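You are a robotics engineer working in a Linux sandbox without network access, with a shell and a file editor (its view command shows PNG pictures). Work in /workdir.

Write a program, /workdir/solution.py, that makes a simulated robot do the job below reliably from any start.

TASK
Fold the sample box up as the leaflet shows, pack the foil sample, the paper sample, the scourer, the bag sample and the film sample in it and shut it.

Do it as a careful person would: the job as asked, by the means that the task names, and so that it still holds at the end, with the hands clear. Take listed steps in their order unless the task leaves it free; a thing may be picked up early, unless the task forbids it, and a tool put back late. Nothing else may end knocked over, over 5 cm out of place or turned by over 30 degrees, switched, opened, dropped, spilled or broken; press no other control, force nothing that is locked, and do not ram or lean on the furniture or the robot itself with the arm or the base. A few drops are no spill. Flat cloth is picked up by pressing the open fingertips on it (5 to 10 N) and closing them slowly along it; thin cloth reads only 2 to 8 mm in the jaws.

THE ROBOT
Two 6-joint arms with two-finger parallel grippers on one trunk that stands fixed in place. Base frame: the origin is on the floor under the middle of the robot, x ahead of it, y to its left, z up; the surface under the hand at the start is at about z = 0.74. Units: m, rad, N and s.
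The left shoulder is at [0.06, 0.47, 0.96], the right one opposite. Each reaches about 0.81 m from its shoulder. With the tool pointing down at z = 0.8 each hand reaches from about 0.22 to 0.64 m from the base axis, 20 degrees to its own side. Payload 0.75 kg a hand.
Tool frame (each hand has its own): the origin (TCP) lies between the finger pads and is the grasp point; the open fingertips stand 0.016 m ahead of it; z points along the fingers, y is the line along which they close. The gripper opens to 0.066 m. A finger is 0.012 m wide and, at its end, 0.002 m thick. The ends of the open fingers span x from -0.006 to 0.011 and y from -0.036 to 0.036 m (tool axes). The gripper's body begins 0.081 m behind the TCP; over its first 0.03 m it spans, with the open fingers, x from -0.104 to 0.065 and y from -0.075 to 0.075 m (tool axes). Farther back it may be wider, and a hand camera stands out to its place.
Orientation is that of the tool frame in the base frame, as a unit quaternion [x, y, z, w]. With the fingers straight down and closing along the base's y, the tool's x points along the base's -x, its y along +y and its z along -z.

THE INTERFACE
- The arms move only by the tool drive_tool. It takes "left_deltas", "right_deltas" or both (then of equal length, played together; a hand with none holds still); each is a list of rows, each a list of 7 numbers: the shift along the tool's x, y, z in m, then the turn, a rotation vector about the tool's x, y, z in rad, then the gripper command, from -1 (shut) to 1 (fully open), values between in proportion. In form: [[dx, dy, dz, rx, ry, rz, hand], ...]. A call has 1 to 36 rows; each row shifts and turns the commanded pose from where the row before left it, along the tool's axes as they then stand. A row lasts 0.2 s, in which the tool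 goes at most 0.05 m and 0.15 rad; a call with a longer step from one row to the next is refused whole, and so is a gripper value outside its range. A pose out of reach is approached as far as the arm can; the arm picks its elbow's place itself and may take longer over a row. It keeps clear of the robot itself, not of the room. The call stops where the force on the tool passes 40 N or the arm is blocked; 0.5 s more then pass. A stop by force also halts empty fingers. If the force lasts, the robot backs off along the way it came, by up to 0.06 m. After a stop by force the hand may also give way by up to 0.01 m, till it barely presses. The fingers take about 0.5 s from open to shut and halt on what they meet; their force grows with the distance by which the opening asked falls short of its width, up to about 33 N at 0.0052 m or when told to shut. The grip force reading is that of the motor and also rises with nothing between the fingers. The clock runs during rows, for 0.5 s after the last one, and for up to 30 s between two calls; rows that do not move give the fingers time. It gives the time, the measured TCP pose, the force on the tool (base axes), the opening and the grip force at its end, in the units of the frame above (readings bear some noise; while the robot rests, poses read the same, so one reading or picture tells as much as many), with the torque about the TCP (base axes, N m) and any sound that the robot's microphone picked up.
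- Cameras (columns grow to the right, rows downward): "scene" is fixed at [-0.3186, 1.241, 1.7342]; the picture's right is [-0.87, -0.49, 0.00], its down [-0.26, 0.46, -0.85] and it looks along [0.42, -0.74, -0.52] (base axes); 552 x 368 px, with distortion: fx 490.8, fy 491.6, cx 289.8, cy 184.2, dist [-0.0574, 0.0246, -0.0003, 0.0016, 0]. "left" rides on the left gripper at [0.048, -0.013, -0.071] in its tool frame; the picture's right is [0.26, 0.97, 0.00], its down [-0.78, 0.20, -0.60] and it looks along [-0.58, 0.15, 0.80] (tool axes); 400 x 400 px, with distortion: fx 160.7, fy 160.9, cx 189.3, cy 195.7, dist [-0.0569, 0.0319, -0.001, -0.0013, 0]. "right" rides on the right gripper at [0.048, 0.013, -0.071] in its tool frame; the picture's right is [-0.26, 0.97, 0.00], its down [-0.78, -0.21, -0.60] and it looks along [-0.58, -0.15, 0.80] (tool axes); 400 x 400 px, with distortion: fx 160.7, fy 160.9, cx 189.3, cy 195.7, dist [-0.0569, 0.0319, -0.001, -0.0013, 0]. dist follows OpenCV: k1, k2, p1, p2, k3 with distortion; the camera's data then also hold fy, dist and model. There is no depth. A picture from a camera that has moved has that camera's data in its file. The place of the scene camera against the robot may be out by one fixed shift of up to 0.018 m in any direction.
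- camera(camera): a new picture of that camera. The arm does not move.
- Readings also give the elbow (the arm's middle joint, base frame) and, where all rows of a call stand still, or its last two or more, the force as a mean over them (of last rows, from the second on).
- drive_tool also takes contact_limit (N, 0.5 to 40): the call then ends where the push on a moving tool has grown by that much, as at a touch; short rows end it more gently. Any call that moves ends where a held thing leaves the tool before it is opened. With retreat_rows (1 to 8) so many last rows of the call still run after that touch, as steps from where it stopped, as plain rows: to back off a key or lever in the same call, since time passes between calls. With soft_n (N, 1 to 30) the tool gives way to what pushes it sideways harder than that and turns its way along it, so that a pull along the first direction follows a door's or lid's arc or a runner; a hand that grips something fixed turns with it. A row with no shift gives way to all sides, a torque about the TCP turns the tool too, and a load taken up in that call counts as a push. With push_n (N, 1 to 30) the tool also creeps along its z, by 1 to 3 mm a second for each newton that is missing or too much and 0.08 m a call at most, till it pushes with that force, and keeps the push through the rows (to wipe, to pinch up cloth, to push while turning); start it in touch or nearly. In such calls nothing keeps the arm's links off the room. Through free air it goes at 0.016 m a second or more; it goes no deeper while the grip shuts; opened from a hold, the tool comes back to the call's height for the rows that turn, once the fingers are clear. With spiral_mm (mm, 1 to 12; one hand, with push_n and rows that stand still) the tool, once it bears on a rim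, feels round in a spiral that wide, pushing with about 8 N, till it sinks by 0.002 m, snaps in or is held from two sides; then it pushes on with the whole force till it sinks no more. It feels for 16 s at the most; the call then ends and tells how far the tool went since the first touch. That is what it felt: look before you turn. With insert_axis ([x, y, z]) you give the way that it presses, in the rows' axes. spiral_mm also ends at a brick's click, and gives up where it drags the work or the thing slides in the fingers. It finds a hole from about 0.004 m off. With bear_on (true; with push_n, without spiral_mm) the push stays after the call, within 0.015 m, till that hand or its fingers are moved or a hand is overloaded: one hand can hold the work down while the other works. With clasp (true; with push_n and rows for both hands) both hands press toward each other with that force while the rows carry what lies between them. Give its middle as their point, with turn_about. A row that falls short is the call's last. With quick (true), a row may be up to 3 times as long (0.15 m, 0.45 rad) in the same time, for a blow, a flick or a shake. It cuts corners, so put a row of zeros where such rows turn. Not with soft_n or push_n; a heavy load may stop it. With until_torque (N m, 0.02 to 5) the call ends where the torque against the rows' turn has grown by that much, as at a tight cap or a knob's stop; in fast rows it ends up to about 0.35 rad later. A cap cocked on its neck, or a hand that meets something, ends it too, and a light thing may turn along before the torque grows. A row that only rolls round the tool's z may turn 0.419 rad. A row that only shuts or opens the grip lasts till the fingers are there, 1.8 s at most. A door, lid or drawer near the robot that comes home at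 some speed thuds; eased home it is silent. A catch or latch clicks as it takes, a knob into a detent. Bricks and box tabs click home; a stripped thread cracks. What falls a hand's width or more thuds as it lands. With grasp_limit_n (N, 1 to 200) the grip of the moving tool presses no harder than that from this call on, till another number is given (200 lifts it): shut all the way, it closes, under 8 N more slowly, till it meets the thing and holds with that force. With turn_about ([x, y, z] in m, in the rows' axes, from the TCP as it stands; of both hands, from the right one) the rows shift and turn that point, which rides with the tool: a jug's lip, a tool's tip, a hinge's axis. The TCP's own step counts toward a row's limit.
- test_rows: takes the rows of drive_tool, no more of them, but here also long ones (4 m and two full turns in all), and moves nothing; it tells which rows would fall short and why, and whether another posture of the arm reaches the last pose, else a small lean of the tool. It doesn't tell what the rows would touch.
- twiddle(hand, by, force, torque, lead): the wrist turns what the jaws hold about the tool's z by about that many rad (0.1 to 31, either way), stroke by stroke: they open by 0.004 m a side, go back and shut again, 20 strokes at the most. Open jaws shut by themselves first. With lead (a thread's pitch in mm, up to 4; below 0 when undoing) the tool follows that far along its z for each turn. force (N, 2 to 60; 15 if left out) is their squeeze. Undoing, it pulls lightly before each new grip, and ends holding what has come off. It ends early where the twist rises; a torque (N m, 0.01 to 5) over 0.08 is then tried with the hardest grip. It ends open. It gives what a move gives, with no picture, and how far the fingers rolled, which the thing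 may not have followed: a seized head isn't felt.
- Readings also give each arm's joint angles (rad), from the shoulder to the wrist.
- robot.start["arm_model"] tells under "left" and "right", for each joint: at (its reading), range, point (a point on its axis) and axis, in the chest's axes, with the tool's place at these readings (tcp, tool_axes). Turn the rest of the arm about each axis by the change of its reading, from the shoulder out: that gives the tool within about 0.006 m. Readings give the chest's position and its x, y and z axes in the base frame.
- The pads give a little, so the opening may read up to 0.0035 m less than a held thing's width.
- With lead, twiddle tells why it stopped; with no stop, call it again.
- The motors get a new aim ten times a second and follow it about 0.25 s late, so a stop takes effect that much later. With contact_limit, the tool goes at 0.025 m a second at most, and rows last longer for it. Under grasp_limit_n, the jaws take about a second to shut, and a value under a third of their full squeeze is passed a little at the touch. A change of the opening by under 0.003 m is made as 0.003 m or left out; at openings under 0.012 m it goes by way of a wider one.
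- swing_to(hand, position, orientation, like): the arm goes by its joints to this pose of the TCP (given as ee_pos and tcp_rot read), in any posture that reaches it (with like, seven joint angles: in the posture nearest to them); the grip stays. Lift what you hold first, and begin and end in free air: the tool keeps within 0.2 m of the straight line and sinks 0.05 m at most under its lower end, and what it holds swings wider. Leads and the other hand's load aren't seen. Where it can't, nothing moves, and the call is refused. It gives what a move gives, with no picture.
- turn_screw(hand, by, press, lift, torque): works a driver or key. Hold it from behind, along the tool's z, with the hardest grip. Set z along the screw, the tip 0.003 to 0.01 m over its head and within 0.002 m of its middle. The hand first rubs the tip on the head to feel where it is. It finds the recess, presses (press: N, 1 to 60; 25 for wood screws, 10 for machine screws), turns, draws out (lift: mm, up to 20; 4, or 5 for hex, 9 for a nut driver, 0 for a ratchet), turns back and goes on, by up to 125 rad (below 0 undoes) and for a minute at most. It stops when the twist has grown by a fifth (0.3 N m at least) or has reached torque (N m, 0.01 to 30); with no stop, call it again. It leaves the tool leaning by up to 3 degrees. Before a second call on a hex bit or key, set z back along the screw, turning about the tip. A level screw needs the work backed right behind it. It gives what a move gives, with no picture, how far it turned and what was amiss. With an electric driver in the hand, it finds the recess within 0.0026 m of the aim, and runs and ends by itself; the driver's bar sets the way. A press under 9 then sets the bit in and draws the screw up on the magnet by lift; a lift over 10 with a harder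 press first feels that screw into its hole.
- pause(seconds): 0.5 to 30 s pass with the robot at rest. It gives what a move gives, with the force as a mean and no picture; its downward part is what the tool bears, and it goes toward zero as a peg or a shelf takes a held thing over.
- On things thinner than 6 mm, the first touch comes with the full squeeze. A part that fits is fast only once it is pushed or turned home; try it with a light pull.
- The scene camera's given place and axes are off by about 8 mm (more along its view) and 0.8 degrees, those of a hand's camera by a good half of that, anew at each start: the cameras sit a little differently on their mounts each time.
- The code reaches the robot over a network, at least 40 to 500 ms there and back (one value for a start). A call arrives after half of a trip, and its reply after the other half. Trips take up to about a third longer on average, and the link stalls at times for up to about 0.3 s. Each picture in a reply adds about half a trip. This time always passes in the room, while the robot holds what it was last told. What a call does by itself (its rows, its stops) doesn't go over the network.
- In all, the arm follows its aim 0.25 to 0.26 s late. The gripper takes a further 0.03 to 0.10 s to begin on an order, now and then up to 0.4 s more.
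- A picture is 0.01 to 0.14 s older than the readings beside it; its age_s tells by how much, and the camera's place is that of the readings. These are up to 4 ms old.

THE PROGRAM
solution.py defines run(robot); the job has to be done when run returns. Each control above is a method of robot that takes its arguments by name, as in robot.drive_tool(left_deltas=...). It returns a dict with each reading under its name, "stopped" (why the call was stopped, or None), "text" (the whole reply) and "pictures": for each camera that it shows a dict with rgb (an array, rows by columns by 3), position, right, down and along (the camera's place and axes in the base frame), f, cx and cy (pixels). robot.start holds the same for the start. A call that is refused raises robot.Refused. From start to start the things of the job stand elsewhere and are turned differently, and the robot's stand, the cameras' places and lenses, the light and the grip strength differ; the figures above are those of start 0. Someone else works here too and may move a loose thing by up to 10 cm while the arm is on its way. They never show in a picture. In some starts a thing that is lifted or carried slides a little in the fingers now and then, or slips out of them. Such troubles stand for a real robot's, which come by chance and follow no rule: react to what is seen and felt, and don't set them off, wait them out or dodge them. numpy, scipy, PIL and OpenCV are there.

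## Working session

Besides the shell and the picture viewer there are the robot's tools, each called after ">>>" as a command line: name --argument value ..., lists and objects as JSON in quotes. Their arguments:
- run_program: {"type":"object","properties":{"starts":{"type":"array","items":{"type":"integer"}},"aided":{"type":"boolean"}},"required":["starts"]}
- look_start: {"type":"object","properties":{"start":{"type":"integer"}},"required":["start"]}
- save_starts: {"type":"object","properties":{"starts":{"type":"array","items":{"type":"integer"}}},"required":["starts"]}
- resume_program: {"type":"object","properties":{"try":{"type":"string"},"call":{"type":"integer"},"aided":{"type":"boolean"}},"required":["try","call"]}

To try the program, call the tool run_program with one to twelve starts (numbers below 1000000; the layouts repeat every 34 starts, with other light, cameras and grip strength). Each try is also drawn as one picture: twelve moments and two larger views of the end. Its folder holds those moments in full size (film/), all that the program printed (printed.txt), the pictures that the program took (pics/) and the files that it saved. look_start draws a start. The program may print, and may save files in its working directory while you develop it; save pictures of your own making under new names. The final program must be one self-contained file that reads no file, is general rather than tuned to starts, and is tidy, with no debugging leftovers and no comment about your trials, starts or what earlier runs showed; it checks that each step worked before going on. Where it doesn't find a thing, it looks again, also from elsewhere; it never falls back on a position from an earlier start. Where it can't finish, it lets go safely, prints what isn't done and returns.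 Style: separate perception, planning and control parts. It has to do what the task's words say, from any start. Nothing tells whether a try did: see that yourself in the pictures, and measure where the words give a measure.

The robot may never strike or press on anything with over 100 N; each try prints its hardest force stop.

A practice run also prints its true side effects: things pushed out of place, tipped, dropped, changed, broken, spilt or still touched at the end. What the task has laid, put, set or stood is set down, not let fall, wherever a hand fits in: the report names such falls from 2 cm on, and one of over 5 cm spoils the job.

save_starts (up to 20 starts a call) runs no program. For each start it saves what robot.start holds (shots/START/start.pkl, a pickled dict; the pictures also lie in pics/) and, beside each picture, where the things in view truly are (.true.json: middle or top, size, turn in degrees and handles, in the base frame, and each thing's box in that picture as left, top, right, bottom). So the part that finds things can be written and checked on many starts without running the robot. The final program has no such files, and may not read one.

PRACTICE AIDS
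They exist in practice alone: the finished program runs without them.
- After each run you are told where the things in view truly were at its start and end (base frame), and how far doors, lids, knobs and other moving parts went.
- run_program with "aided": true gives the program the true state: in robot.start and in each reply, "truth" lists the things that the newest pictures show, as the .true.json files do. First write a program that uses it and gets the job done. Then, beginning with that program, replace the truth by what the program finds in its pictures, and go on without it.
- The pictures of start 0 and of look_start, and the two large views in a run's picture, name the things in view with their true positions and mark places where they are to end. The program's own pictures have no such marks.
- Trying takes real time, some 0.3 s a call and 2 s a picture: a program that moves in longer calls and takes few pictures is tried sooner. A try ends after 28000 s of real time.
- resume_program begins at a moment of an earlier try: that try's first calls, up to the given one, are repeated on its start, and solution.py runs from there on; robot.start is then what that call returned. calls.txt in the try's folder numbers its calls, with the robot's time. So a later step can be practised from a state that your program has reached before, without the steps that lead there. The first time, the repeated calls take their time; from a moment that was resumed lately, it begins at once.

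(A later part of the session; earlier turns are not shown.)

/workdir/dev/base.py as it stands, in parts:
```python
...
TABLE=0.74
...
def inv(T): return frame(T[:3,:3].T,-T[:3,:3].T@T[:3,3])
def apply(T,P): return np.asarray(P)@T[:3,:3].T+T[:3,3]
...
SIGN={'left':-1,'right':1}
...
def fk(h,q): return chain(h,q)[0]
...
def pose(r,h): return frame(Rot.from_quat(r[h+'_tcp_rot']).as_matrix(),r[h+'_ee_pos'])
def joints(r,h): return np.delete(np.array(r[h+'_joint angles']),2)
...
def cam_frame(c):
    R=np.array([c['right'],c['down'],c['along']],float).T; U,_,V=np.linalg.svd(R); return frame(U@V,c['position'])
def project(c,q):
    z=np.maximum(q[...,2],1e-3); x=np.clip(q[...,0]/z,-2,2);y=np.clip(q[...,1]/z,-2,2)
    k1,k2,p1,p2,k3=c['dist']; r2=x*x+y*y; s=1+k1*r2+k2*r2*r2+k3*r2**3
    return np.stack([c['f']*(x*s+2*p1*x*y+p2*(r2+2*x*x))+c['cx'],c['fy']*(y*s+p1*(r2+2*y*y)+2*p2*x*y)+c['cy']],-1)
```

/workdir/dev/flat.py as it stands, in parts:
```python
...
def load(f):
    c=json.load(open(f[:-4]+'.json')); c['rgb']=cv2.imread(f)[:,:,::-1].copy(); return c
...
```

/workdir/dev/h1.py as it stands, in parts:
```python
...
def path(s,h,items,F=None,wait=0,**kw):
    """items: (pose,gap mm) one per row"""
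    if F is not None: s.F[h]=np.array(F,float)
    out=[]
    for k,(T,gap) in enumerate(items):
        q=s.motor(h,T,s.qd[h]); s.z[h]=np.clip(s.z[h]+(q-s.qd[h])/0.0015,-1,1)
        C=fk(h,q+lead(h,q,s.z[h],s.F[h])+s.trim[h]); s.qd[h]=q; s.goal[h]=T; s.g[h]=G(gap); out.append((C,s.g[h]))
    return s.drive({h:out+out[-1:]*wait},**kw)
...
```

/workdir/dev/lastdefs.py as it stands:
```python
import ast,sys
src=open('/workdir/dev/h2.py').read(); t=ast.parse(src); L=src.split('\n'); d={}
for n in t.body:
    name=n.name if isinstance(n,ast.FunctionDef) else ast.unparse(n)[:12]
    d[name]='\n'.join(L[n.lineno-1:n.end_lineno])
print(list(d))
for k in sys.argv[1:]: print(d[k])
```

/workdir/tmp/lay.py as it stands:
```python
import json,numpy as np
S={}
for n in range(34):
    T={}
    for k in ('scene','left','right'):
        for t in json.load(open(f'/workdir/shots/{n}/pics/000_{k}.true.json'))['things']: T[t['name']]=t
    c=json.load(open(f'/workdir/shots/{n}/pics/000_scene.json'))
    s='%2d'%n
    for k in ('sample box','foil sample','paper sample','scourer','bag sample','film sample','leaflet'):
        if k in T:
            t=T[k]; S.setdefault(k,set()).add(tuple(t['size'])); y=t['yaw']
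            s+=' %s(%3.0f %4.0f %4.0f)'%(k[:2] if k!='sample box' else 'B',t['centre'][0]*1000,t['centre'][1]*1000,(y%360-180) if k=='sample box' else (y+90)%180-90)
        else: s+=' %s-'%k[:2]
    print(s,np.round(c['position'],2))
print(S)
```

```bash
cd /workdir; python3 dev/lastdefs.py lift sweep twist ftip mid sweep_iw hoist stand tuck yz ear_push hoist_wing sweep_flap flappt lidgrip close
```

```text
['lift', 'other', 'sweep', 'roll', "FP = ['front", 'sweep_iw', "RP = FP + ['", 'mid', 'hoist', 'twist', 'tuck', 'stand', 'sweep_wt', 'ftip', 'seat', "LP = ['back ", 'yz', 'hoist_lid', 'push', 'hoist_wing', 'ear_push', 'lidpt', 'raise_lid', 'close', 'sweep_flap', 'flappt', 'lidgrip']
def lift(s,h,out,hinge,w,along,flip,parts,lim=8,press=22,clear=3,top=30,swing=True,phi0=-2.8,a=None):
    B=s.box(); a=67-clear-w if a is None else a; s.trim[h]*=0; g0=a+w+clear-1; g=a+w-14
    def P(z,phi,gap=a+w): return straddle(B,out,[hinge-a,along,z],phi,0,gap,flip)
    s.g[h]=G(g0)
    if swing: s.swing(h,P(100,phi0,g0))
    land(s,h,lambda z:P(z,phi0,g0),(20,9,3))
    s.path(h,[(P(3,phi0,g0),g0)],[0,0,-press])
    ya=lambda: apply(inv(s.box()@frame(rot('z',out)))@s.true(h),[0.004,-flip*(s.r[h+'_finger_gap']+.002)/2,.016])[0]*1000-hinge
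    log=['A%.1f'%ya()]
    s.path(h,[(P(3,phi0),g)],wait=4,grasp_limit_n=lim*.65)
    for i in range(2):
        if s.r[h+'_grasp_force']<2.5: s.path(h,[(P(3,phi0),g)],wait=2)
    log+=['g%.1f/%.0f A%.1f'%(s.r[h+'_finger_gap']*1000,s.r[h+'_grasp_force'],ya())]
    for ps in ((-1,1,3,5,7.5,10,12.5,15),np.arange(18,min(top,30)+.1,3),np.arange(33,top+.1,3)):
        if not len(ps): continue
        s.path(h,[(P(3+2*np.sin(np.radians(max(p,0))),p),g) for p in ps],np.array([0,0,-press]),grasp_limit_n=lim); last=ps[-1]
        log.append('%g: g%.1f/%.0f A%.1f %s F%.0f'%(ps[-1],s.r[h+'_finger_gap']*1000,s.r[h+'_grasp_force'],ya(),'/'.join('%.0f'%s.T[n]['now'] for n in parts),np.linalg.norm(s.r[h+'_ft_force'])))
        if s.r[h+'_finger_gap']*1000<g+2: break
    s.path(h,[(P(6,last),g),(P(10,last),g),(P(14,last),66),(P(20,last),66),(P(30,last),66)],[0,0,0]); s.move(**{h:P(60,0)}); state(s,' | '.join(log),*parts)
def sweep(s,h,out,hinge,w,along,beta,flip,parts,phi=-5,pre=5,goal=144,swing=False,n=4):
    B=s.box(); th=np.radians(s.T[parts[0]]['now']); s.trim[h]*=0; s.g[h]=1; k=w/55.4; L=B@frame(rot('z',out))
    def Q(u,z,phi=phi): return straddle(B,out,[hinge+u,along,z],phi,beta,66,flip,'out')
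    def angle():
        T=s.true(h); p=apply(inv(L)@T,[0.004,np.sign(T[:3,1]@L[:3,0])*.0335,.016])*1000; u,z=p[0]-hinge,p[2]-1.5
        return np.degrees(np.arctan2(z,u)+np.arcsin(2.5/np.hypot(u,z)))
    r=lambda t: state(s,t+' a%.0f'%angle(),*parts,h=h)
    z0=max(w*np.sin(th)-13,2)
    if swing: s.swing(h,Q(w+8,80))
    else: s.move(**{h:Q(w+8,70)})
    land(s,h,lambda z:Q(w+8,z),(25,z0))
    s.move(**{h:[Q(w*np.cos(th)-pre,z0)]+[Q(w*np.cos(t)-pre,max(z0,min(w*np.sin(t)-13,30*k))) for t in np.radians([25,35,45,60]) if t>th]},step=0.008); r('60')
    fix(s,h,0.6); s.move(**{h:[Q(0,32*k),Q(-20*k,37*k),Q(-33*k,30*k)]},step=0.015); r('140')
    for i in range(n):
        if angle()>goal-2.5: break
        fix(s,h); t=np.radians(goal-3); s.move(**{h:Q(44*k*np.cos(t),44*k*np.sin(t)+1.5)},step=0.01); r('end')
    s.trim[h]*=0; s.move(**{h:[Q(-22*k,42*k),Q(8,44*k),Q(14,85)]},step=0.025); r('off')
def twist(s,h,sx,sy,part,side,rad=42,z=38,top=160,lean=12,swing=True):
    B=s.box(); s.trim[h]*=0; r=lambda t: state(s,t,part,side,h=h)
    a0=s.T[part]['now']; t0=np.radians(s.T[side]['now'])
    D=lambda a: np.array([-sx*np.sin(np.radians(a)),sy*np.cos(np.radians(a)),0])
    def Q(a,z,flip,u=0,a1=-15):
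        d=D(max(a,a1)); c,n=np.cos(np.radians(lean)),np.sin(np.radians(lean)); zz=np.array([0,0,-c])+n*d; x=flip*(c*d+[0,0,n]); R=np.array([x,np.cross(zz,x),zz]).T
        return tip(B,np.array([sx*(109+u),sy*85.6,z])+rad*D(a),R,0,0.004)
    def worst(flip):
        qs=[ik(h,inv(s.base(h))@Q(a,z,flip)) for a in np.linspace(a0,top,20)]
        if any(q is None for q in qs): return -1
        q6=np.unwrap([q[5] for q in qs]); return 3.054-np.abs(q6-s.cal[h][5]).max()
    flip=1 if worst(1)>0.1 else -1; s.p('flip',flip,round(worst(1),2),round(worst(-1),2))
    u=z*np.cos(t0); s.g[h]=G(40)
    if swing: s.swing(h,Q(a0,90,flip,u))
    else: s.move(**{h:Q(a0,90,flip,u)})
    land(s,h,lambda zz:Q(a0,zz,flip,u),(62,z))
    s.path(h,[(Q(a0,z,flip,u),0)],wait=3,grasp_limit_n=30); r('grip')
    for a1,a2 in ((a0,120),(120,top)):
        s.move(**{h:[Q(a,z,flip) for a in np.linspace(a1,a2,int((a2-a1)/7.5)+2)[1:]]},turn=0.14); r('%d'%a2)
        fix(s,h,0.5)
    s.move(**{h:[Q(a,z,flip) for a in np.linspace(top,90,10)[1:]]},turn=0.14)
    s.trim[h]*=0; s.path(h,[(Q(90,z,flip),30)],wait=2); s.move(**{h:Q(90,90,flip)}); r('off')
def ftip(s,h,k):
    return apply(inv(s.box())@s.true(h),[0.004,k*(s.r[h+'_finger_gap']+.001)/2,.016])*1000
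def mid(B,y,X,z,phi,flip=1): return straddle(B,90,[y,X,z],phi,0,-1,flip)
def sweep_iw(s,h='left',X=0,pre=10):
    B=s.box(); th=np.radians(sum(s.T[p]['now'] for p in FP)); s.trim[h]*=0; s.g[h]=1; w=52.7
    def Q(u,z,phi=-5): return straddle(B,90,[151+u,X,z],phi,0,66,1,'out')
    r=lambda t: state(s,t,*FP,h=h)
    z0=max(w*np.sin(th)-11,2)
    s.move(**{h:Q(w+8,70)})
    land(s,h,lambda z:Q(w+8,z),(25,z0))
    A=lambda t: Q(w*np.cos(np.radians(t))-pre,max(z0,w*np.sin(np.radians(t))-9))
    s.move(**{h:[Q(w*np.cos(th)-pre+2,z0)]+[A(t) for t in (25,35,45,55,65) if t>np.degrees(th)]+[Q(-2,38,5),Q(-14,35,14),Q(-24,28,14)]},step=0.008); r('120')
    s.trim[h]*=0; s.move(**{h:[Q(-10,40,5),Q(20,40),Q(28,75)]},step=0.025); r('off')
def hoist(s,h='left',X=0,top=58,L=62,d0=32):
    B=s.box(); s.trim[h]*=0; r=lambda t: state(s,t,*FP,h=h); e0=sum(s.T[p]['now'] for p in FP)
    def Q(f,e,d=d0):
        f,ee=np.radians(f),np.radians(e); return mid(B,89+L*np.cos(f)+d*np.cos(ee),X,1.5+L*np.sin(f)+d*np.sin(ee),e-90)
    s.g[h]=G(44); s.move(**{h:Q(0,e0,76)}); s.move(**{h:Q(0,e0,d0+6)}); fix(s,h); s.path(h,[(Q(0,e0),0)],wait=5,grasp_limit_n=12); r('grip')
    s.move(**{h:[Q(f,e0+f*.8) for f in np.linspace(0,top,6)[1:]]},step=0.015); r('up')
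    s.path(h,[(Q(top*.5,e0+top*.5),0),(Q(top*.5,e0+top*.5),66)],wait=2); s.move(**{h:Q(top*.4,e0+top*.4,76)}); r('off')
def stand(s,h='left',X=0,L=63,swing=False):
    B=s.box(); r=lambda t: state(s,t+' B%s'%np.round(ftip(s,h,1)[1:]),*RP,h=h)
    Q=lambda y,z,phi=-12,g=66: straddle(B,90,[y,X,z],phi,0,g,1,'out')
    f=s.T['front wall']['now']; s.trim[h]*=0; s.g[h]=1
    def W(a,pre=4,b=11):
        a=np.radians(a); C=np.array([89+L*np.cos(a)+1.5*np.sin(a),1.5+L*np.sin(a)-1.5*np.cos(a)])
        return C[0]-b*min(0.21,1/np.tan(a))-pre,max(C[1]-b,2)
    y0,z0=W(f,-12)
    s.move(left=Q(y0+18,95)); s.move(left=[Q(y0+14,z0+30),Q(y0,z0)]); fix(s,h)
    s.move(left=[Q(*W(a,p),ph) for a,p,ph in ((f,3,-12),(35,5,-12),(48,6,-16),(60,7,-26),(72,7,-38)) if a>=f],step=0.008); r('72')
    for i in range(3):
        fix(s,h,.8); s.move(left=[Q(96,53,-50)],step=0.006); r('85')
        if ftip(s,h,1)[1]<99: break
def tuck(s,h='left',X=0,R=45):
    B=s.box(); r=lambda t: state(s,t+' f%.0f B%s'%(s.r[h+'_grasp_force'],np.round(ftip(s,h,1)[1:])),*RP,h=h)
    def Q(d,zb,cy=89,cz=63.5,less=0,dy=0):
        d=np.radians(d); A=np.array([cy-R*np.cos(d)-1.5*np.sin(d),cz-R*np.sin(d)+1.5*np.cos(d)]); v=np.array([90.5,zb])-A
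        g=np.hypot(*v); phi=np.degrees(np.arctan2(v[1],v[0]))
        return straddle(B,90,[91.5+dy,X,zb],min(phi,3),0,g,1,'out'),max(g-less,0)
    s.path(h,[Q(d,z,dy=5) for d,z in ((-38,53),(-28,51),(-18,48),(-8,43))],[0,0,-4],grasp_limit_n=60); r('A0')
    fix(s,h,.8); s.path(h,[Q(0,37,dy=5),Q(10,30,dy=4),Q(20,23,dy=3),Q(28,17,88,63,dy=3)]); r('A1')
    fix(s,h,.6); s.path(h,[Q(35,13,87.5,63,dy=2),Q(42,13,87,62.5,2,dy=2),Q(50,13,86.5,62,3,dy=1)],wait=1); r('A2')
    s.path(h,[Q(57,13,86,61.5,4),Q(65,13,85,60.5,5),Q(72,13,84,59.5,6),Q(80,13,83,58,8),Q(90,13,82.3,57,10)],wait=4); r('A4')
def yz(a): return np.array([-np.cos(np.radians(a)),np.sin(np.radians(a))])
def ear_push(s,sx,h='right',rad=42,z=38,top=168):
    B=s.box(); part=('left' if sx>0 else 'right')+' back ear'; s.trim[h]*=0; r=lambda t: state(s,t,part,*FP[1:],h=h)
    R=aim(90-sx*48,36,0); s.g[h]=-1
    def Q(a,z=z):
        a=np.radians(a); return tip(B,[sx*(109-rad*np.sin(a)+5*np.cos(a)),-85.6-rad*np.cos(a)-5*np.sin(a),z],R,0,0.004)
    s.swing(h,Q(58,100)); s.move(**{h:Q(58,55)}); fix(s,h); s.move(**{h:[Q(a) for a in (58,80,100,120,140,155)]},step=0.015); r('155')
    for i in range(2): fix(s,h); s.move(**{h:Q(top)},step=0.01); r('top')
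    s.trim[h]*=0; s.move(**{h:[Q(a) for a in (140,110,80,62)]+[Q(62,100)]}); s.cam('scene'); r('off')
def hoist_wing(s,h='right',top=62,S=52,D=28,g0=15,g1=26,spin=180):
    B=s.box(); s.trim[h]*=0; r=lambda t: (s.cam('scene'),state(s,t,*LP[:3],'left back ear','right back ear','wall top',h=h))
    def Q(a,d=D,x=0):
        p=np.array([-89,1.5])+(55+S)*yz(a)+d*yz(90+a)
        R=aim(90,g0+(g1-g0)*a/top-a,spin)
        return frame(B[:3,:3]@R,apply(B,np.r_[-104.4+x,p]/1000))
    s.g[h]=G(36); s.swing(h,Q(0,110)); s.move(**{h:Q(0,72)}); fix(s,h); s.move(**{h:Q(0,D+3)}); fix(s,h); s.path(h,[(Q(0),0)],wait=7,grasp_limit_n=12); r('grip')
    for a0,a1 in ((0,top/2),(top/2,top)):
        s.move(**{h:[Q(a) for a in np.linspace(a0,a1,4)[1:]]},step=0.025); r('up'); fix(s,h,.6)
    s.trim[h]*=0; s.move(**{h:[Q(a) for a in np.linspace(top,top*.35,3)[1:]]}); s.path(h,[(Q(top*.35),36)],wait=2); s.move(**{h:Q(top*.35,110)}); r('off')
def sweep_flap(s,h='right',goal=112,pre=5):
    out,hinge,w,flip=-90,312,49,-1; parts=['lid flap','lid']
    B=s.box(); th=np.radians(s.T[parts[0]]['now']); s.trim[h]*=0; s.g[h]=1; k=w/55.4; L=B@frame(rot('z',out))
    def Q(u,z,phi=-5): return straddle(B,out,[hinge+u,0,z],phi,0,66,flip,'out')
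    def angle():
        T=s.true(h); p=apply(inv(L)@T,[0.004,np.sign(T[:3,1]@L[:3,0])*.0335,.016])*1000; u,z=p[0]-hinge,p[2]-1.5
        return np.degrees(np.arctan2(z,u)+np.arcsin(2.5/np.hypot(u,z)))
    r=lambda t: state(s,t+' a%.0f'%angle(),*parts,h=h)
    z0=max(w*np.sin(th)-13,2); s.move(**{h:Q(w+8,70)}); land(s,h,lambda z:Q(w+8,z),(25,z0))
    s.move(**{h:[Q(w*np.cos(th)-pre,z0)]+[Q(w*np.cos(t)-pre,max(z0,min(w*np.sin(t)-13,30*k))) for t in np.radians([25,35,45,60]) if t>th]},step=0.008); r('60')
    t=np.radians(goal-4); E=Q(36*np.cos(t),36*np.sin(t)+1.5)
    fix(s,h,0.6); s.move(**{h:[Q(2,32),E]},step=0.012); r('end')
    for i in range(2):
        if angle()>goal-4: break
        fix(s,h); s.move(**{h:E},step=0.01); r('end')
    s.trim[h]*=0; s.move(**{h:[Q(10,40),Q(34,44),Q(38,85)]},step=0.025); r('off')
def flappt(B,e,th,r,lean=72):
    p=np.array([-89,56.5])+168*yz(180-e)+r*yz(180-e+th)-4*yz(270-e+th)
    return tip(B,np.r_[0,p],aim(-85,lean,0),0,0.004)
def lidgrip(B,a,flip=1):
    """upper finger on the lid's outer face, lower finger behind the back wall; a: 0 flat, 90 upright, 180 shut"""
    d=np.interp(a,[10,40,95],[138,115,60]); gap=np.interp(a,[40,85],[0,66])
    U=np.array([-89,1.5])+55*yz(min(a,90))+d*yz(a)-3*yz(a+90)
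    lean=min(56,np.degrees(np.arccos(np.clip((U[0]+91.5)/67,-1,1)))) if a>90 else 56
    return straddle(B,90,[U[0],0,U[1]],lean,0,gap,flip,'out'),gap
def close(s,h='right',E=25,flip=-1):
    B=s.box(); s.g[h]=-1; s.trim[h]*=0; r=lambda t,k=h: (s.cam('scene'),state(s,t,*LP[:3],h=k))
    P=lambda a: lidgrip(B,a,flip); L=lambda y,z: tip(B,[0,y,z],aim(-85,72,0),0,0.004)
    s.g['left']=-1; s.swing('left',L(100,110)); land(s,'left',lambda z:L(78,z),(85,72,63)); s.path('left',[(L(78,62),0)],[0,0,-12]); r('hold','left')
    s.move(right=frame(p=[0,-0.16,0.06])@s.goal[h])
    s.swing(h,frame(p=[0,-0.09,0.1])@P(10)[0]); s.move(right=[frame(p=[0,-0.07,0.02])@P(10)[0],P(10)[0]]); r('under')
    s.path(h,[P(a) for a in np.linspace(10,90,17)[1:]]); r('90')
    s.path(h,[P(a) for a in np.linspace(90,140,11)[1:]]); r('140'); fix(s,h); s.path(h,[P(a) for a in np.linspace(140,180-E,5)[1:]]); r('E')
    s.path('left',[(L(78,64),0)],[0,0,0]); s.move(left=[L(100,72),L(132,84),L(128,125),flappt(B,E,25,36)]); fix(s,'left'); r('ready','left')
    s.move(left=[flappt(B,E,t,32) for t in (50,65,80,92,105)],step=0.01); r('tuck','left'); fix(s,'left',.7)
    s.move(left=[flappt(B,e,105,32) for e in (22,19,16)],step=0.006); r('down','left')
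    s.path(h,[P(a) for a in (158,162,166,170)]); r('170')
    s.move(left=L(110,78)); r('out'); s.path(h,[P(a) for a in (173,176,179)]); r('179')
    s.path(h,[P(180)],[0,0,-8],wait=2); r('F8')
    s.path(h,[P(178)],[0,0,0]); s.move(right=frame(p=[0,-0.02,0.07])@P(180)[0]); r('off'); s.call('pause',seconds=20); r('wait')
```

```bash
cd /workdir; sed -n '/^def exp(s)/,$p' runs/078_start8/solution.py; echo ------; sed -n '/^def exp(s)/,$p' runs/086_start8/solution.py; echo -----; cat dev/flat.py; echo ----; cat dev/bundle2.py
```

```text
def exp(s):
    s.restore('076_start8',173); s.cam('scene'); B=s.box()
    h='right'; r=lambda t: state(s,t+' f%.0f/%.1f'%(s.r['left_grasp_force'],s.r['left_finger_gap']*1000),*FP,h=h)
    R=aim(86,80,0); P=lambda z: tip(B,[-69,94,z],R,0,0.0085); s.g[h]=-1; s.trim[h]*=0
    s.swing(h,frame(p=[-0.02,-0.05,0.03])@P(100)); land(s,h,P,(85,70,64)); r('on')
    s.path('left',[(s.goal['left'],9)],[0,0,-6],wait=3,grasp_limit_n=200); r('pinch')
    for F in (8,14,20,25,30):
        s.path(h,[(P(60),0)],[0,0,-F],wait=2); r('F%d'%F)
        if 'click' in s.r['text']: break
    else:
        for i in range(3):
            s.path('left',[(frame(p=[0,0,-.002])@s.goal['left'],9)],[0,0,-10],wait=2); r('down %.0f'%ftip(s,'left',1)[2])
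            if 'click' in s.r['text']: break
    s.path('left',[(s.goal['left'],20)],[0,0,0],wait=3); r('open')
    s.path(h,[(frame(p=[0,0,.02])@s.goal[h],0)],[0,0,0],wait=2); r('off')
------
def exp(s):
    s.restore('085_start8',318); s.cam('scene'); h='right'; E=25; flip=1
    B=frame(rot('z',0),[.422,.022,TABLE]); r=lambda t,k=h: (s.cam('scene'),state(s,t,*LP[:3],h=k))
    P=lambda a: lidgrip(B,a,flip); L=lambda y,z: tip(B,[0,y,z],aim(-85,72,0),0,0.004)
    s.move(left=[flappt(B,E,t,31) for t in (50,65,80,92,105)],step=0.01); r('tuck','left'); fix(s,'left',.7)
    s.move(left=[L(73,90),L(74,80),L(76,71)],right=[P(161)[0],P(166)[0],P(171)[0]],step=0.006); r('171','left'); r('171')
    s.move(left=L(110,78)); r('out'); s.path(h,[P(a) for a in (173,176,179)]); r('179')
    s.path(h,[P(180)],[0,0,-8],wait=2); r('F8')
    s.path(h,[P(178)],[0,0,0]); s.move(right=frame(p=[0,-0.02,0.07])@P(180)[0]); r('off'); s.call('pause',seconds=30); r('wait')
-----
import sys; sys.path.insert(0,'/workdir/dev')
from base import *
import json,glob
def load(f):
    c=json.load(open(f[:-4]+'.json')); c['rgb']=cv2.imread(f)[:,:,::-1].copy(); return c
HALF=np.array([(43,204),(46,207),(72,207),(75,204),(105,204),(107,145),(153,145),(163,126),(164,86),(164,-86),(163,-126),(153,-145),(111,-145),(105,-150),(120,-155),(133,-168),(145,-187),(152,-203),(152,-290),(104,-310),(101,-316),(88,-363)],float)
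def outline(half=HALF): return np.vstack([half,half[::-1]*[-1,1]])/1000
def samples(poly,ds=0.006):
    P=[];N=[];I=[]
    for i,(a,b) in enumerate(zip(poly,np.roll(poly,-1,0))):
        L=np.linalg.norm(b-a); n=int(L/ds); 
        for k in range(n):
            P.append(a+(b-a)*(k+.5)/n); d=(b-a)/L; N.append([-d[1],d[0]]); I.append((i,(k+.5)/n))
    return np.array(P),np.array(N),np.array(I)
def feats(rgb):
    f=cv2.GaussianBlur(rgb.astype(np.float32),(0,0),0.7); s=f.sum(2)+15
    return (f[...,0]-f[...,1])/s, s/3
def fit(c,C,poly=None,ranges=(30,20,12,8,5,4,3,3),z=0.0025):
    """C: camera in box frame"""
    P,N,I=samples(outline() if poly is None else poly); P=np.c_[P,0*P[:,0]+z]; N=np.c_[N,0*N[:,0]]
    a,lum=feats(c['rgb']); C0=C.copy()
    for rg in ranges:
        Ci=inv(C); q=apply(Ci,P); uv=project(c,q); t=project(c,apply(Ci,P+0.001*np.c_[N[:,1],-N[:,0],0*N[:,0]]))-uv
        n=np.c_[-t[:,1],t[:,0]]; n/=np.linalg.norm(n,axis=1)[:,None]+1e-9
        n*=np.sign(((project(c,apply(Ci,P+0.001*N))-uv)*n).sum(1))[:,None]
        s=np.arange(-rg-3,rg+3.1,0.5); xy=uv[:,None]+s[None,:,None]*n[:,None]
        A=map_coordinates(a,[xy[...,1],xy[...,0]],order=1,cval=np.nan); L=map_coordinates(lum,[xy[...,1],xy[...,0]],order=1,cval=0)
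        A[L<55]=np.nan
        inn=A[:,:-12];out=A[:,12:]; g=A[:,4:-8]-A[:,8:-4]
        g=np.where((inn>0.03)&(out<-0.01)&np.isfinite(g),g,0)
        sc=g*np.exp(-0.5*(s[6:-6]/rg/1.5)**2)
        k=sc.argmax(1); ok=(sc.max(1)>0.02)&(q[:,2]>0.03)&(k>0)&(k<sc.shape[1]-1)
        i=np.where(ok)[0]; k=k[i]
        w=np.stack([g[i,np.clip(k+j,0,g.shape[1]-1)] for j in range(-2,3)],1); d=s[6:-6][k]+0.5*(w*np.arange(-2,3)).sum(1)/w.sum(1)
        if len(i)<12: return C0,None
        tgt=uv[i]+d[:,None]*n[i]
        for it in range(4):
            res=lambda C:((project(c,apply(inv(C),P[i]))-tgt)*n[i]).sum(1)
            r0=res(C); J=np.stack([(res(C@frame(expm(e[:3]),e[3:]))-r0)/1e-4 for e in np.eye(6)*1e-4],1)
            W=1/(1+(r0/max(0.7,rg/4))**2)/max(1,rg/3)**2
            D=inv(C0)@C; x=np.r_[logm(D[:3,:3]),D[:3,3]]; pr=np.diag(1/np.array([.1,.1,.1,.015,.015,.015])**2)*(4 if rg>5 else 0.2)
            H=J.T@(J*W[:,None]); e=-np.linalg.solve(H+pr,J.T@(W*r0)+pr@x); C=C@frame(expm(e[:3]),e[3:])
    r0=res(C)
    return C,dict(n=len(i),rms=np.sqrt(np.mean(np.minimum(r0**2,4))),H=H,uv=tgt,I=I[i],r=r0,P=P[i],nrm=n[i])
def draw(c,C,info=None,poly=None):
    im=cv2.resize(c['rgb'],None,fx=2,fy=2,interpolation=cv2.INTER_CUBIC); P=samples(outline() if poly is None else poly,0.002)[0]; q=apply(inv(C),np.c_[P,0*P[:,0]+.0025])
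    for p in project(c,q[q[:,2]>0.02]): cv2.circle(im,(int(p[0]*2+1),int(p[1]*2+1)),1,(255,0,0),-1)
    return im[:,:,::-1]
def mount(h):
    s=-SIGN[h]; return cam_frame(dict(right=[.2563*s,.9666,0],down=[-.7763,.2052*s,-.596],along=[-.576,.1528*s,.803],position=[.0477,-.0126*s,-.0712]))
def truebox(start):
    T={}
    for c in ('scene','left','right'):
        for t in json.load(open(f'/workdir/shots/{start%34}/pics/000_{c}.true.json'))['things']: T[t['name']]=t
    b=T['sample box']; c=np.array(b['centre'][:2]); a=np.radians(b['yaw']+180)
    for n in ('sample box lid flap','sample box lid'):
        if n in T: d=c-np.array(T[n]['centre'][:2]); a=np.arctan2(d[1],d[0])-np.pi/2; break
    return frame(rot('z',np.degrees(a)),[*c,TABLE])
if __name__=='__main__':
    for st in (8,5):
        B=truebox(st); data=[]; ims=[]
        for f in sorted(glob.glob(f'runs/005_start{st}/pics/*.png')):
            if 'scene' in f: continue
            h='left' if 'left' in f else 'right'
            c=load(f); C0=inv(B)@cam_frame(c); C,info=fit(c,C0)
            if info is None: continue
            T0=B@C0@inv(mount(h)); T=B@C@inv(mount(h)); q=ik(h,T0)
            sd=np.sqrt(np.diag(np.linalg.inv(info['H'])))
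            if st==8: print(f[-13:-4],info['n'],'%.2f'%info['rms'],'dp',np.round((T-T0)[:3,3]*1000,1),'w',np.round(np.degrees(logm(T[:3,:3]@T0[:3,:3].T)),1),'dq',np.round(np.degrees(ik(h,T,q)-q),1) if q is not None and ik(h,T,q) is not None else None,'sd %.1f'%(sd[3:].max()*1000))
            data.append((h,f,c,C0,C,info)); ims.append(cv2.resize(draw(c,C),(300,300),interpolation=cv2.INTER_AREA))
        pickle.dump(data,open(f'tmp/cal{st}.pkl','wb'))
        if st==8: cv2.imwrite('tmp/a.png',np.vstack([np.hstack(ims[r*12:r*12+6]) for r in range(4) if len(ims)>=r*12+6]))
----
from bundle import *
import flat
half=HALF.copy()
sets=[]
for st in (8,5):
    B=truebox(st); data=pickle.load(open(f'tmp/cal{st}.pkl','rb'))
    for h in SIGN:
        D=[]
        for hh,f,c,C0,C,info in data:
            if hh!=h: continue
            q=ik(h,B@C0@inv(mount(h)))
            if q is None or info['rms']>0.7: continue
            D.append([q,c,info,C])
        sets.append((h,B,D,np.zeros(27)))
free=list(range(18)); sig=np.r_[[.1]*6,[.01]*3,[.005]*3,[.03]*3,[.01]*3,[.02]*6,[.001]*3]
def pts(half,info,z):
    poly=outline(half); i=info['I'][:,0].astype(int); t=info['I'][:,1:]
    return np.c_[poly[i]*(1-t)+poly[(i+1)%len(poly)]*t,0*t+z]
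def resid(v):
    hf=HALF+v[:HALF.size].reshape(-1,2); out=[(hf-HALF).ravel()/2,[(hf[8,0]-164.4)*10,(hf[9,0]-164.4)*10]]; k=HALF.size
    df,dcx,dcy=v[-4:-1]; bias=v[-1]
    for h,B,D,x0 in sets:
        x=np.zeros(27); x[free]=v[k:k+18]*sig[free]; out.append(v[k:k+18]); k+=18
        for q,c,info,C in D:
            Cm=inv(B)@model(h,q,x); out.append((((project(c,apply(inv(Cm),pts(hf,info,0.0025)))-info['uv'])*info['nrm']).sum(1)+bias)/2)
    return np.concatenate(out)
v=np.zeros(HALF.size+72+4)
for it in range(5):
    r=resid(v); J=np.stack([(resid(v+e*1e-3)-r)/1e-3 for e in np.eye(len(v))],1); W=1/(1+(r/0.4)**2) if it>1 else np.ones(len(r))
    W[:HALF.size+2]=1
    v-=np.linalg.solve(J.T@(J*W[:,None])+1e-6*np.eye(len(v)),J.T@(W*r)); print(2*r.std())
print((HALF+v[:HALF.size].reshape(-1,2)).round(1).tolist(),v[-1])
k=HALF.size; hf=HALF+v[:k].reshape(-1,2)
for h,B,D,x0 in sets:
    x=np.zeros(27); x[free]=v[k:k+18]*sig[free]; k+=18; e=[];rr=[]
    for q,c,info,C in D:
        Cm=inv(B)@model(h,q,x); C2,i2=fit(c,Cm,outline(hf),(3,3)); e.append(((Cm-C2)@inv(mount(h)))[:3,3]*1000); rr.append(i2['rms'])
    print(h,np.std(e,0).round(1),np.median(np.abs(e),0).round(1),np.mean(rr).round(2),'q',np.degrees(x[:6]).round(1),'m',np.degrees(x[6:9]).round(1),(x[9:12]*1000).round(1),'b',np.degrees(x[12:15]).round(1),(x[15:18]*1000).round(1))
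```

```bash
cd /workdir; for r in 059 060 076 079 083 084 085; do echo "--- $r"; sed -n '/^def exp(s)/,$p' runs/${r}_start8/solution.py; done
```

```text
--- 059
def exp(s):
    s.cam('scene'); P=['left side','left front ear']
    drag(s,0.335,0.025,0,pl=(20,60),pr=(20,-210)); park(s,'right')
    for i in range(3):
        lift(s,'left',0,109,55.4,62,1,P,top=39,swing=i==0)
        if s.T[P[0]]['now']>12: break
    hold(s,'right',(-30,-45),90,26,swing=True,F=20,gap=50)
    sweep(s,'left',0,109,55.4,55,-20,1,P,goal=163); s.cam('scene')
    twist(s,'left',1,1,P[1],P[0])
    unhold(s,'right'); park(s,'right')
    hold(s,'left',(-30,45),-90,26,swing=True,F=14,gap=50)
    twist(s,'right',1,-1,'left back ear',P[0])
    unhold(s,'left'); park(s,'left'); s.cam('scene'); state(s,'done',*P,'left back ear')
--- 060
def exp(s):
    s.restore('059_start8',63); s.cam('scene'); P=['right side','right front ear']
    drag(s,0.42,0.03,-3,pl=(-20,30),pr=(0,-210)); park(s,'right')
    for i in range(3):
        lift(s,'left',180,109,55.4,-55,-1,P,top=36,swing=i==0)
        if s.T[P[0]]['now']>12: break
    hold(s,'right',(55,-35),85,30,swing=True,F=20,gap=44)
    sweep(s,'left',180,109,55.4,-50,10,-1,P,goal=163); s.cam('scene')
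    twist(s,'left',-1,1,P[1],P[0])
    unhold(s,'right'); park(s,'right')
    hold(s,'left',(50,45),-85,28,swing=True,F=14,gap=40)
    twist(s,'right',-1,-1,'right back ear',P[0])
    unhold(s,'left'); park(s,'right'); s.cam('scene'); state(s,'done',*P,'right back ear','left side','left front ear')
    for i in range(2):
        lift(s,'left',90,151,52.7,0,1,FP,top=45,swing=i==0,a=3,lim=9)
        if s.T[FP[2]]['now']>11: break
    s.move(left=frame(p=[0,0.06,0.03])@s.goal['left'])
    hold(s,'right',(0,-55),90,28,spin=180,swing=True,F=20,gap=4)
    state(s,'held',*FP)
    sweep_iw(s); hoist(s); roll(s)
--- 076
def exp(s):
    s.restore('060_start8',149); s.cam('scene')
    sweep_iw(s); hoist(s); stand(s,X=-55); tuck(s,X=-55); seat(s); s.cam('scene')
--- 079
def exp(s):
    s.restore('078_start8',186); s.cam('scene')
    s.move(right=frame(p=[0,-0.05,0.08])@s.goal['right']); s.move(left=frame(p=[0,0,0.1])@s.goal['left']); park(s,'right'); park(s,'left')
    for part,out,hinge,w,along,flip in (('right lid wing',180,104.4,48,245,-1),('left lid wing',0,104.4,48,-245,1),('lid flap',-90,312,49,0,-1)):
        P=[part,'lid','back wall']
        for i in range(3):
            lift(s,'right',out,hinge,w,along,flip,P,top=33,swing=i==0)
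            if s.T[P[0]]['now']>11: break
        if out==180: hold(s,'left',(0,-120),-80,36,spin=90,swing=True,F=20,gap=2)
        sweep(s,'right',out,hinge,w,along,0,flip,P,goal=175)
    s.cam('scene')
--- 083
def exp(s):
    s.restore('082_start8',290); s.cam('scene')
    unhold(s,'left'); s.cam('scene'); hold(s,'left',(0,0),-80,24,spin=90,F=20,gap=2,swing=True); state(s,'hold',*FP)
    raise_lid(s); unhold(s,'left',0.12); close(s)
--- 084
def exp(s):
    s.restore('079_start8',239); s.cam('scene'); P=['lid flap','lid','back wall']
    for i in range(3):
        lift(s,'right',-90,312,49,0,-1,P,top=33,swing=i==0)
        if s.T[P[0]]['now']>11: break
    sweep_flap(s)
    unhold(s,'left'); hold(s,'left',(-50,5),-70,30,spin=90,F=20,gap=2); state(s,'hold',*FP)
    ear_push(s,1,top=160); unhold(s,'left'); hold(s,'left',(20,5),-80,30,spin=90,F=20,gap=2); hoist_wing(s)
    raise_lid(s); unhold(s,'left',0.12); close(s)
--- 085
def exp(s):
    s.restore('084_start8',295); s.cam('scene')
    unhold(s,'left',0.12); s.cam('scene'); close(s,flip=1)
```

View /workdir/start0/pics/000_scene.png

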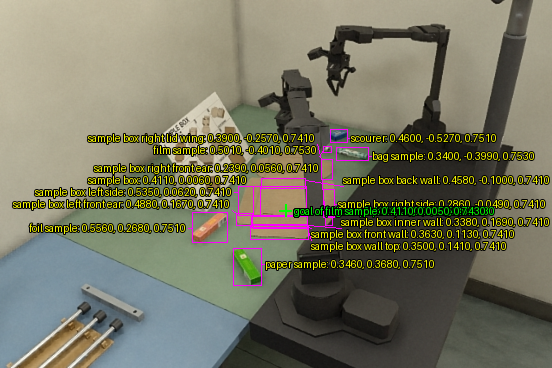

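```bash
cd /workdir; python3 tmp/lay.py; cat dev/dry.py
```

```text
 0 B(411    6   24) fo(556  268   87) pa(346  368  -34) sc(460 -527   67) ba(340 -399    0) fi(501 -401  -14) le- [-0.32  1.24  1.73]
 1 B(373   47   14) fo(329  342  -85) pa(590  302  -25) sc(303 -510  -61) ba(262 -367   13) fi(445 -403  -18) le- [-0.48  1.49  2.24]
 2 B(392   86  -17) fo(501  388  -69) pa(678  300   80) sc(605 -472  -37) ba(425 -301   14) fi(582 -354   24) le- [0.1  0.84 1.82]
 3 B(340  -67   -8) fo(304  271  -54) pa(644  222  -25) sc(477 -569   58) ba(275 -479  -17) fi(516 -475   -4) le- [0.21 0.88 1.71]
 4 B(425   38   10) fo(396  367  -46) pa(649  372  -71) sc(499 -458  -72) ba(337 -403  -35) fi(531 -353    2) le- [0.26 0.77 1.46]
 5 B(420   37   -8) fo(319  341    8) pa(504  359  -32) sc(405 -513   54) ba(277 -415  -35) fi(542 -348   24) le- [-0.15  1.13  2.01]
 6 B(420  -22   -9) fo(388  267  -72) pa(537  336   48) sc(484 -537  -53) ba(371 -419   10) fi(563 -407   13) le- [0.34 0.73 1.4 ]
 7 B(383   61  -13) fo(421  372  -85) pa(558  312   82) sc(537 -557   17) ba(354 -336   14) fi(502 -405    7) le- [-0.38  0.91  2.12]
 8 B(435   21    1) fo(352  297   -5) pa(370  386   17) sc(618 -522  -27) ba(338 -469   20) fi(549 -414   32) le- [0.46 0.64 1.57]
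 9 B(411   14  -30) fo(361  324  -52) pa(702  248   61) sc(424 -505   69) ba(341 -370    3) fi(523 -390   21) le- [-0.03  1.13  2.01]
10 B(441   32    4) fo(368  314  -15) pa(550  291  -37) sc(399 -509  -17) ba(343 -370   -2) fi(518 -391    6) le- [0.09 0.47 1.61]
11 B(398   75   -5) fo(374  401   -4) pa(626  310  -31) sc(331 -442  -58) ba(344 -331   -2) fi(547 -335   11) le- [ 0.04 -0.14  2.18]
12 B(381   21   -2) fo(408  361   35) pa(596  328   33) sc(441 -547  -35) ba(327 -404  -16) fi(508 -361   31) le- [-0.8   1.41  2.06]
13 B(394    5  -29) fo(402  365  -87) pa(552  275   72) sc(613 -445   56) ba(413 -340   40) fi(568 -330   22) le- [ 0.12 -0.24  1.79]
14 B(349  -32   19) fo(655  224   69) pa(396  402  -28) sc(436 -463  -81) ba(281 -409  -23) fi(612 -380   26) le- [0.08 0.64 1.96]
15 B(390  -17    8) fo(363  282  -68) pa(535  269   82) sc(428 -535   11) ba(275 -499   28) fi(598 -445    9) le- [-0.17 -0.48  1.53]
16 B(402   37  -10) fo(356  351  -23) pa(646  303   67) sc(498 -539   25) ba(322 -408    6) fi(526 -401  -36) le- [-0.22  0.2   1.56]
17 B(409   51    3) fo(383  307   -9) pa(472  426    5) sc(436 -513   67) ba(315 -364    2) fi(511 -367   20) le- [0.39 0.68 1.53]
18 B(400   28    8) fo(333  429  -48) pa(471  324  -57) sc(420 -413  -25) ba(271 -337   35) fi(577 -333   19) le- [0.04 1.07 1.53]
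19 B(330   53   -7) fo(294  390   -7) pa(535  342   29) sc(410 -475  -20) ba(282 -367   16) fi(502 -351   12) le- [0.26 0.67 1.51]
20 B(405   10   -3) fo(326  369   72) pa(495  330   51) sc(661 -296   33) ba(339 -380   -1) fi(503 -413   35) le- [0.08 0.78 1.16]
21 B(377   80  -12) fo(519  334    9) pa(326  386  -33) sc(452 -486   41) ba(388 -327   -1) fi(560 -293   16) le- [-0.15  0.87  2.22]
22 B(370    8   -2) fo(371  319  -33) pa(676  366    0) sc(333 -501   41) ba(320 -415    2) fi(554 -400   21) le- [0.19 0.78 1.4 ]
23 B(456   43  -17) fo(316  350  -20) pa(642  382  -60) sc(439 -538  -42) ba(341 -433  -33) fi(501 -410   -4) le- [0.42 0.83 1.39]
24 B(418   33  -34) fo(338  438  -20) pa(514  288  -20) sc(590 -385   -1) ba(386 -378  -21) fi(542 -295   -4) le- [0.27 0.77 1.44]
25 B(354  -45    4) fo(313  244  -39) pa(626  210  -14) sc(403 -563    7) ba(319 -440    1) fi(515 -451    7) le- [0.37 0.99 1.52]
26 B(401   17   -1) fo(348  321   83) pa(668  304   61) sc(388 -504  -60) ba(411 -381  -13) fi(580 -369   24) le- [-0.61  0.89  1.91]
27 B(424  -45   -5) fo(339  287   -5) pa(666  237  -39) sc(398 -560   27) ba(343 -480   -3) fi(508 -463  -21) le- [0.11 1.02 2.13]
28 B(464    6    6) fo(378  435   38) pa(643  258   57) sc(389 -558   47) ba(336 -359  -26) fi(513 -401    9) le- [0.2  0.5  1.71]
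29 B(396   52  -19) fo(366  410  -17) pa(536  333  -53) sc(290 -490   73) ba(381 -363   -9) fi(556 -385   18) le- [-0.36  0.56  1.9 ]
30 B(402   35    2) fo(289  366  -47) pa(447  398   17) sc(510 -514   65) ba(290 -388  -31) fi(573 -345   13) le- [-0.04  0.92  2.24]
31 B(391   66   14) fo(386  408   75) pa(607  360   22) sc(576 -427   -3) ba(317 -397   -2) fi(656 -329   14) le- [0.16 0.7  1.47]
32 B(448   53   -5) fo(294  334   67) pa(421  419   57) sc- ba(279 -374    6) fi(494 -352    4) le- [-0.12  0.83  2.28]
33 B(447   21    7) fo(500  424  -78) pa(436  300   17) sc(569 -506   81) ba(320 -393   11) fi(587 -399   -6) le- [0.15 0.75 1.45]
{'sample box': {(0.218, 0.178, 0.003)}, 'foil sample': {(0.14, 0.034, 0.022)}, 'paper sample': {(0.14, 0.034, 0.022)}, 'scourer': {(0.07, 0.042, 0.022)}, 'bag sample': {(0.135, 0.026, 0.026)}, 'film sample': {(0.135, 0.026, 0.026)}}
"""dry run of solution.py on a kinematic mock: python3 dev/dry.py X Y YAW  (or RUN CALL to take the state from a log)"""
import sys,json,pickle,os,copy
src=open('/workdir/solution.py').read(); os.makedirs('/workdir/tmp/dry',exist_ok=True); os.chdir('/workdir/tmp/dry'); exec(src)
class Mock:
    class Refused(Exception): pass
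    def __init__(s):
        st=pickle.load(open('/workdir/shots/8/start.pkl','rb')); T={}
        for k in ('scene','left','right'):
            for t in json.load(open(f'/workdir/shots/8/pics/000_{k}.true.json'))['things']: T[t['name']]=t
        if len(sys.argv)==4: T['sample box']['centre']=[float(sys.argv[1]),float(sys.argv[2]),.741]; T['sample box']['yaw']=float(sys.argv[3])-180
        else:
            L=pickle.load(open('/workdir/runs/%s/log.pkl'%sys.argv[1],'rb')); n=int(sys.argv[2]); e=[e for e in L if e[4]==n][0]; st={**st,**[x for x in L if x[4]<=n and 'time' in x[2]][-1][2]}
            T.update({t['name']:t for t in e[3][7].values()})
        for n in ['front wall','wall top','inner wall','back wall','lid','lid flap']+[a+b for a in ('left ','right ') for b in ('side','front ear','back ear','lid wing')]: T.setdefault('sample box '+n,dict(name='sample box '+n,now=0))
        st['truth']=list(T.values()); s.start=st; s.r=dict(st); s.cmd={h:pose(st,h) for h in SIGN}; s.q={h:joints(st,h) for h in SIGN}; s.t=0; s.minap=(999,0)
    def put(s,h):
        q=ik(h,s.cmd[h],s.q[h])
        if q is None or margin(q)<0: print('MOCK out of reach',h,s.cmd[h][:3,3]); return
        s.q[h]=q; s.r[h+'_joint angles']=np.insert(q,2,0); s.r[h+'_ee_pos']=s.cmd[h][:3,3]; s.r[h+'_tcp_rot']=Rot.from_matrix(s.cmd[h][:3,:3]).as_quat(); s.chk()
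    def chk(s):
        def tr(h):
            x=CAL8[h]; S=frame(p=SHOULDER[h]); return S@frame(expm(x[12:15]),x[15:18])@inv(S)@fk(h,s.q[h]+x[:6])
        (P,r),(Q,t)=[spheres(tr(h),s.r[h+'_finger_gap']*1000,h,s.q[h]) for h in SIGN]; d=(np.linalg.norm(P[:,None]-Q,axis=2)-r[:,None]-t).min()*1000
        if d<s.minap[0]: s.minap=(round(d),round(s.t))
    def rep(s): return {**s.r,'stopped':None,'text':'','time':s.t,'pictures':{}}
    def drive_tool(s,left_deltas=None,right_deltas=None,**k):
        for h,rows in (('left',left_deltas),('right',right_deltas)):
            for r in rows or []:
                q0=s.q[h]; s.cmd[h]=s.cmd[h]@frame(expm(r[3:6]),r[:3]); s.put(h)
                if np.abs(s.q[h]-q0).max()>0.45: print('MOCK jump',h,np.round(s.q[h]-q0,2),np.round(s.q[h],2))
                s.r[h+'_finger_gap']=0.06 if 'grasp_limit_n' in k or (r[6]<-.99 and s.r[h+'_finger_gap']==0.06) else (r[6]+1)*.033
        s.t+=0.5+0.2*len(left_deltas or right_deltas); return s.rep()
    def swing_to(s,hand,position,orientation,like=None):
        s.cmd[hand]=frame(Rot.from_quat(orientation).as_matrix(),position)
        if like: s.q[hand]=np.delete(np.array(like),2)
        s.put(hand); s.t+=2; return s.rep()
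    def camera(s,camera): return s.rep()
    def pause(s,seconds): return s.rep()
m=Mock(); run(m); print('dry ok',round(m.t),'min apart,t',m.minap)
```

```bash
cd /workdir; cat > tmp/top.py <<'E'
import sys; sys.path.insert(0,'dev')
from flat import *
def top(c,z=TABLE,res=0.004):
    xs=np.arange(0.85,0.1,-res); ys=np.arange(0.55,-0.62,-res); X,Y=np.meshgrid(xs,ys,indexing='ij')
    q=apply(inv(cam_frame(c)),np.stack([X,Y,0*X+z],-1)); uv=project(c,q).astype(np.float32); uv[q[...,2]<0.02]=-9
    return cv2.remap(c['rgb'],uv[...,0],uv[...,1],cv2.INTER_LINEAR)
ims=[]
for st in map(int,sys.argv[1:]):
    im=top(load(f'shots/{st}/pics/000_scene.png')).copy()
    for x in (0.5,0.6,0.7): cv2.line(im,(0,int((0.85-x)/.004)),(im.shape[1],int((0.85-x)/.004)),(255,0,0),1)
    cv2.putText(im,str(st),(3,14),0,0.5,(255,255,0),1); ims.append(im)
cv2.imwrite('tmp/a.png',np.vstack([np.hstack(ims[i:i+4]) for i in range(0,len(ims),4)])[:,:,::-1])
E
python3 tmp/top.py 3 19 14 25 22 1 21 12 7 15 29 31 0 8 28 23
python3 - <<'E'
import sys; sys.path.insert(0,'/workdir/dev')
from base import *
e=[]
for st in range(34):
    r=pickle.load(open(f'/workdir/shots/{st}/start.pkl','rb'))
    e.append([np.abs(fk(h,joints(r,h))-pose(r,h))[:3,3].max()*1000 for h in SIGN]+list(r['left_ee_pos'])+list(r['right_ee_pos'])+list(r['chest position']))
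e=np.array(e); print(e.min(0),e.max(0)); print(r.keys()); print({k:(v if k!='rgb' else v.shape) for k,v in r['pictures']['left'].items()})
E
```

```text
[ 0.108  0.07   0.278  0.018  0.966  0.272 -0.388  0.974 -0.    -0.     0.96 ] [ 0.875  0.826  0.385  0.162  1.07   0.46  -0.101  1.075  0.     0.     0.96 ]
dict_keys(['stopped', 'text', 'time', 'left_ee_pos', 'left_tcp_rot', 'left_ft_force', 'left_ft_torque', 'left_finger_gap', 'left_grasp_force', 'left_joint angles', 'left_elbow', 'right_ee_pos', 'right_tcp_rot', 'right_ft_force', 'right_ft_torque', 'right_finger_gap', 'right_grasp_force', 'right_joint angles', 'right_elbow', 'chest position', 'chest axes', 'pictures', 'arm_model'])
{'position': array([0.291, 0.088, 1.052]), 'right': array([-0.255,  0.967,  0.011]), 'down': array([0.78 , 0.199, 0.593]), 'along': array([ 0.572,  0.16 , -0.805]), 'f': 160.7, 'cx': 189.3, 'cy': 195.7, 'fy': 160.9, 'dist': array([-0.057,  0.032, -0.001, -0.001,  0.   ]), 'model': 'radial', 'age_s': 0.026, 'rgb': (400, 400, 3)}
```

View /workdir/tmp/a.png

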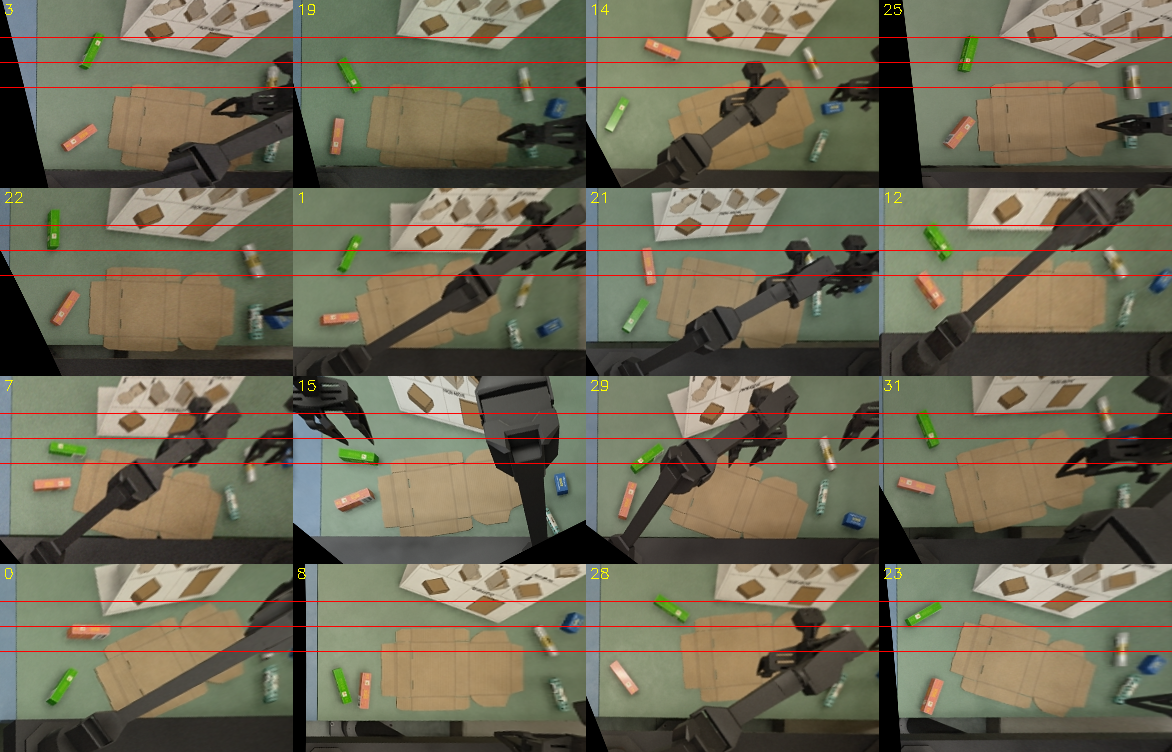

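```bash
cd /workdir; python3 - <<'E'
import cv2,numpy as np,glob
ims=[cv2.imread(f'shots/{s}/pics/000_{h}.png') for s,h in ((0,'left'),(3,'right'),(14,'left'),(15,'right'),(21,'left'),(28,'right'))]
cv2.imwrite('tmp/a.png',np.vstack([np.hstack(ims[:3]),np.hstack(ims[3:])]))
E
for r in runs/*; do n=$(ls $r/pics 2>/dev/null | grep -E "left|right" | grep -c png); [ "$n" -gt 2 ] && echo -n "$r:$n "; done
```

```text
runs/003_start8:11 runs/004_start8:12 runs/005_start5:47 runs/005_start8:47 runs/006_start8:16 runs/008_start8:5 runs/009_start8:12 runs/010_start8:4 runs/012_start8:8 runs/013_start8:10 runs/014_start8:10 runs/015_start8:10 runs/016_start8:4 runs/017_start8:9 runs/018_start8:9 runs/020_start8:5 runs/021_start8:4 runs/024_start8:3 runs/025_start8:3 runs/035_start8:4 runs/050_start8:5 
```

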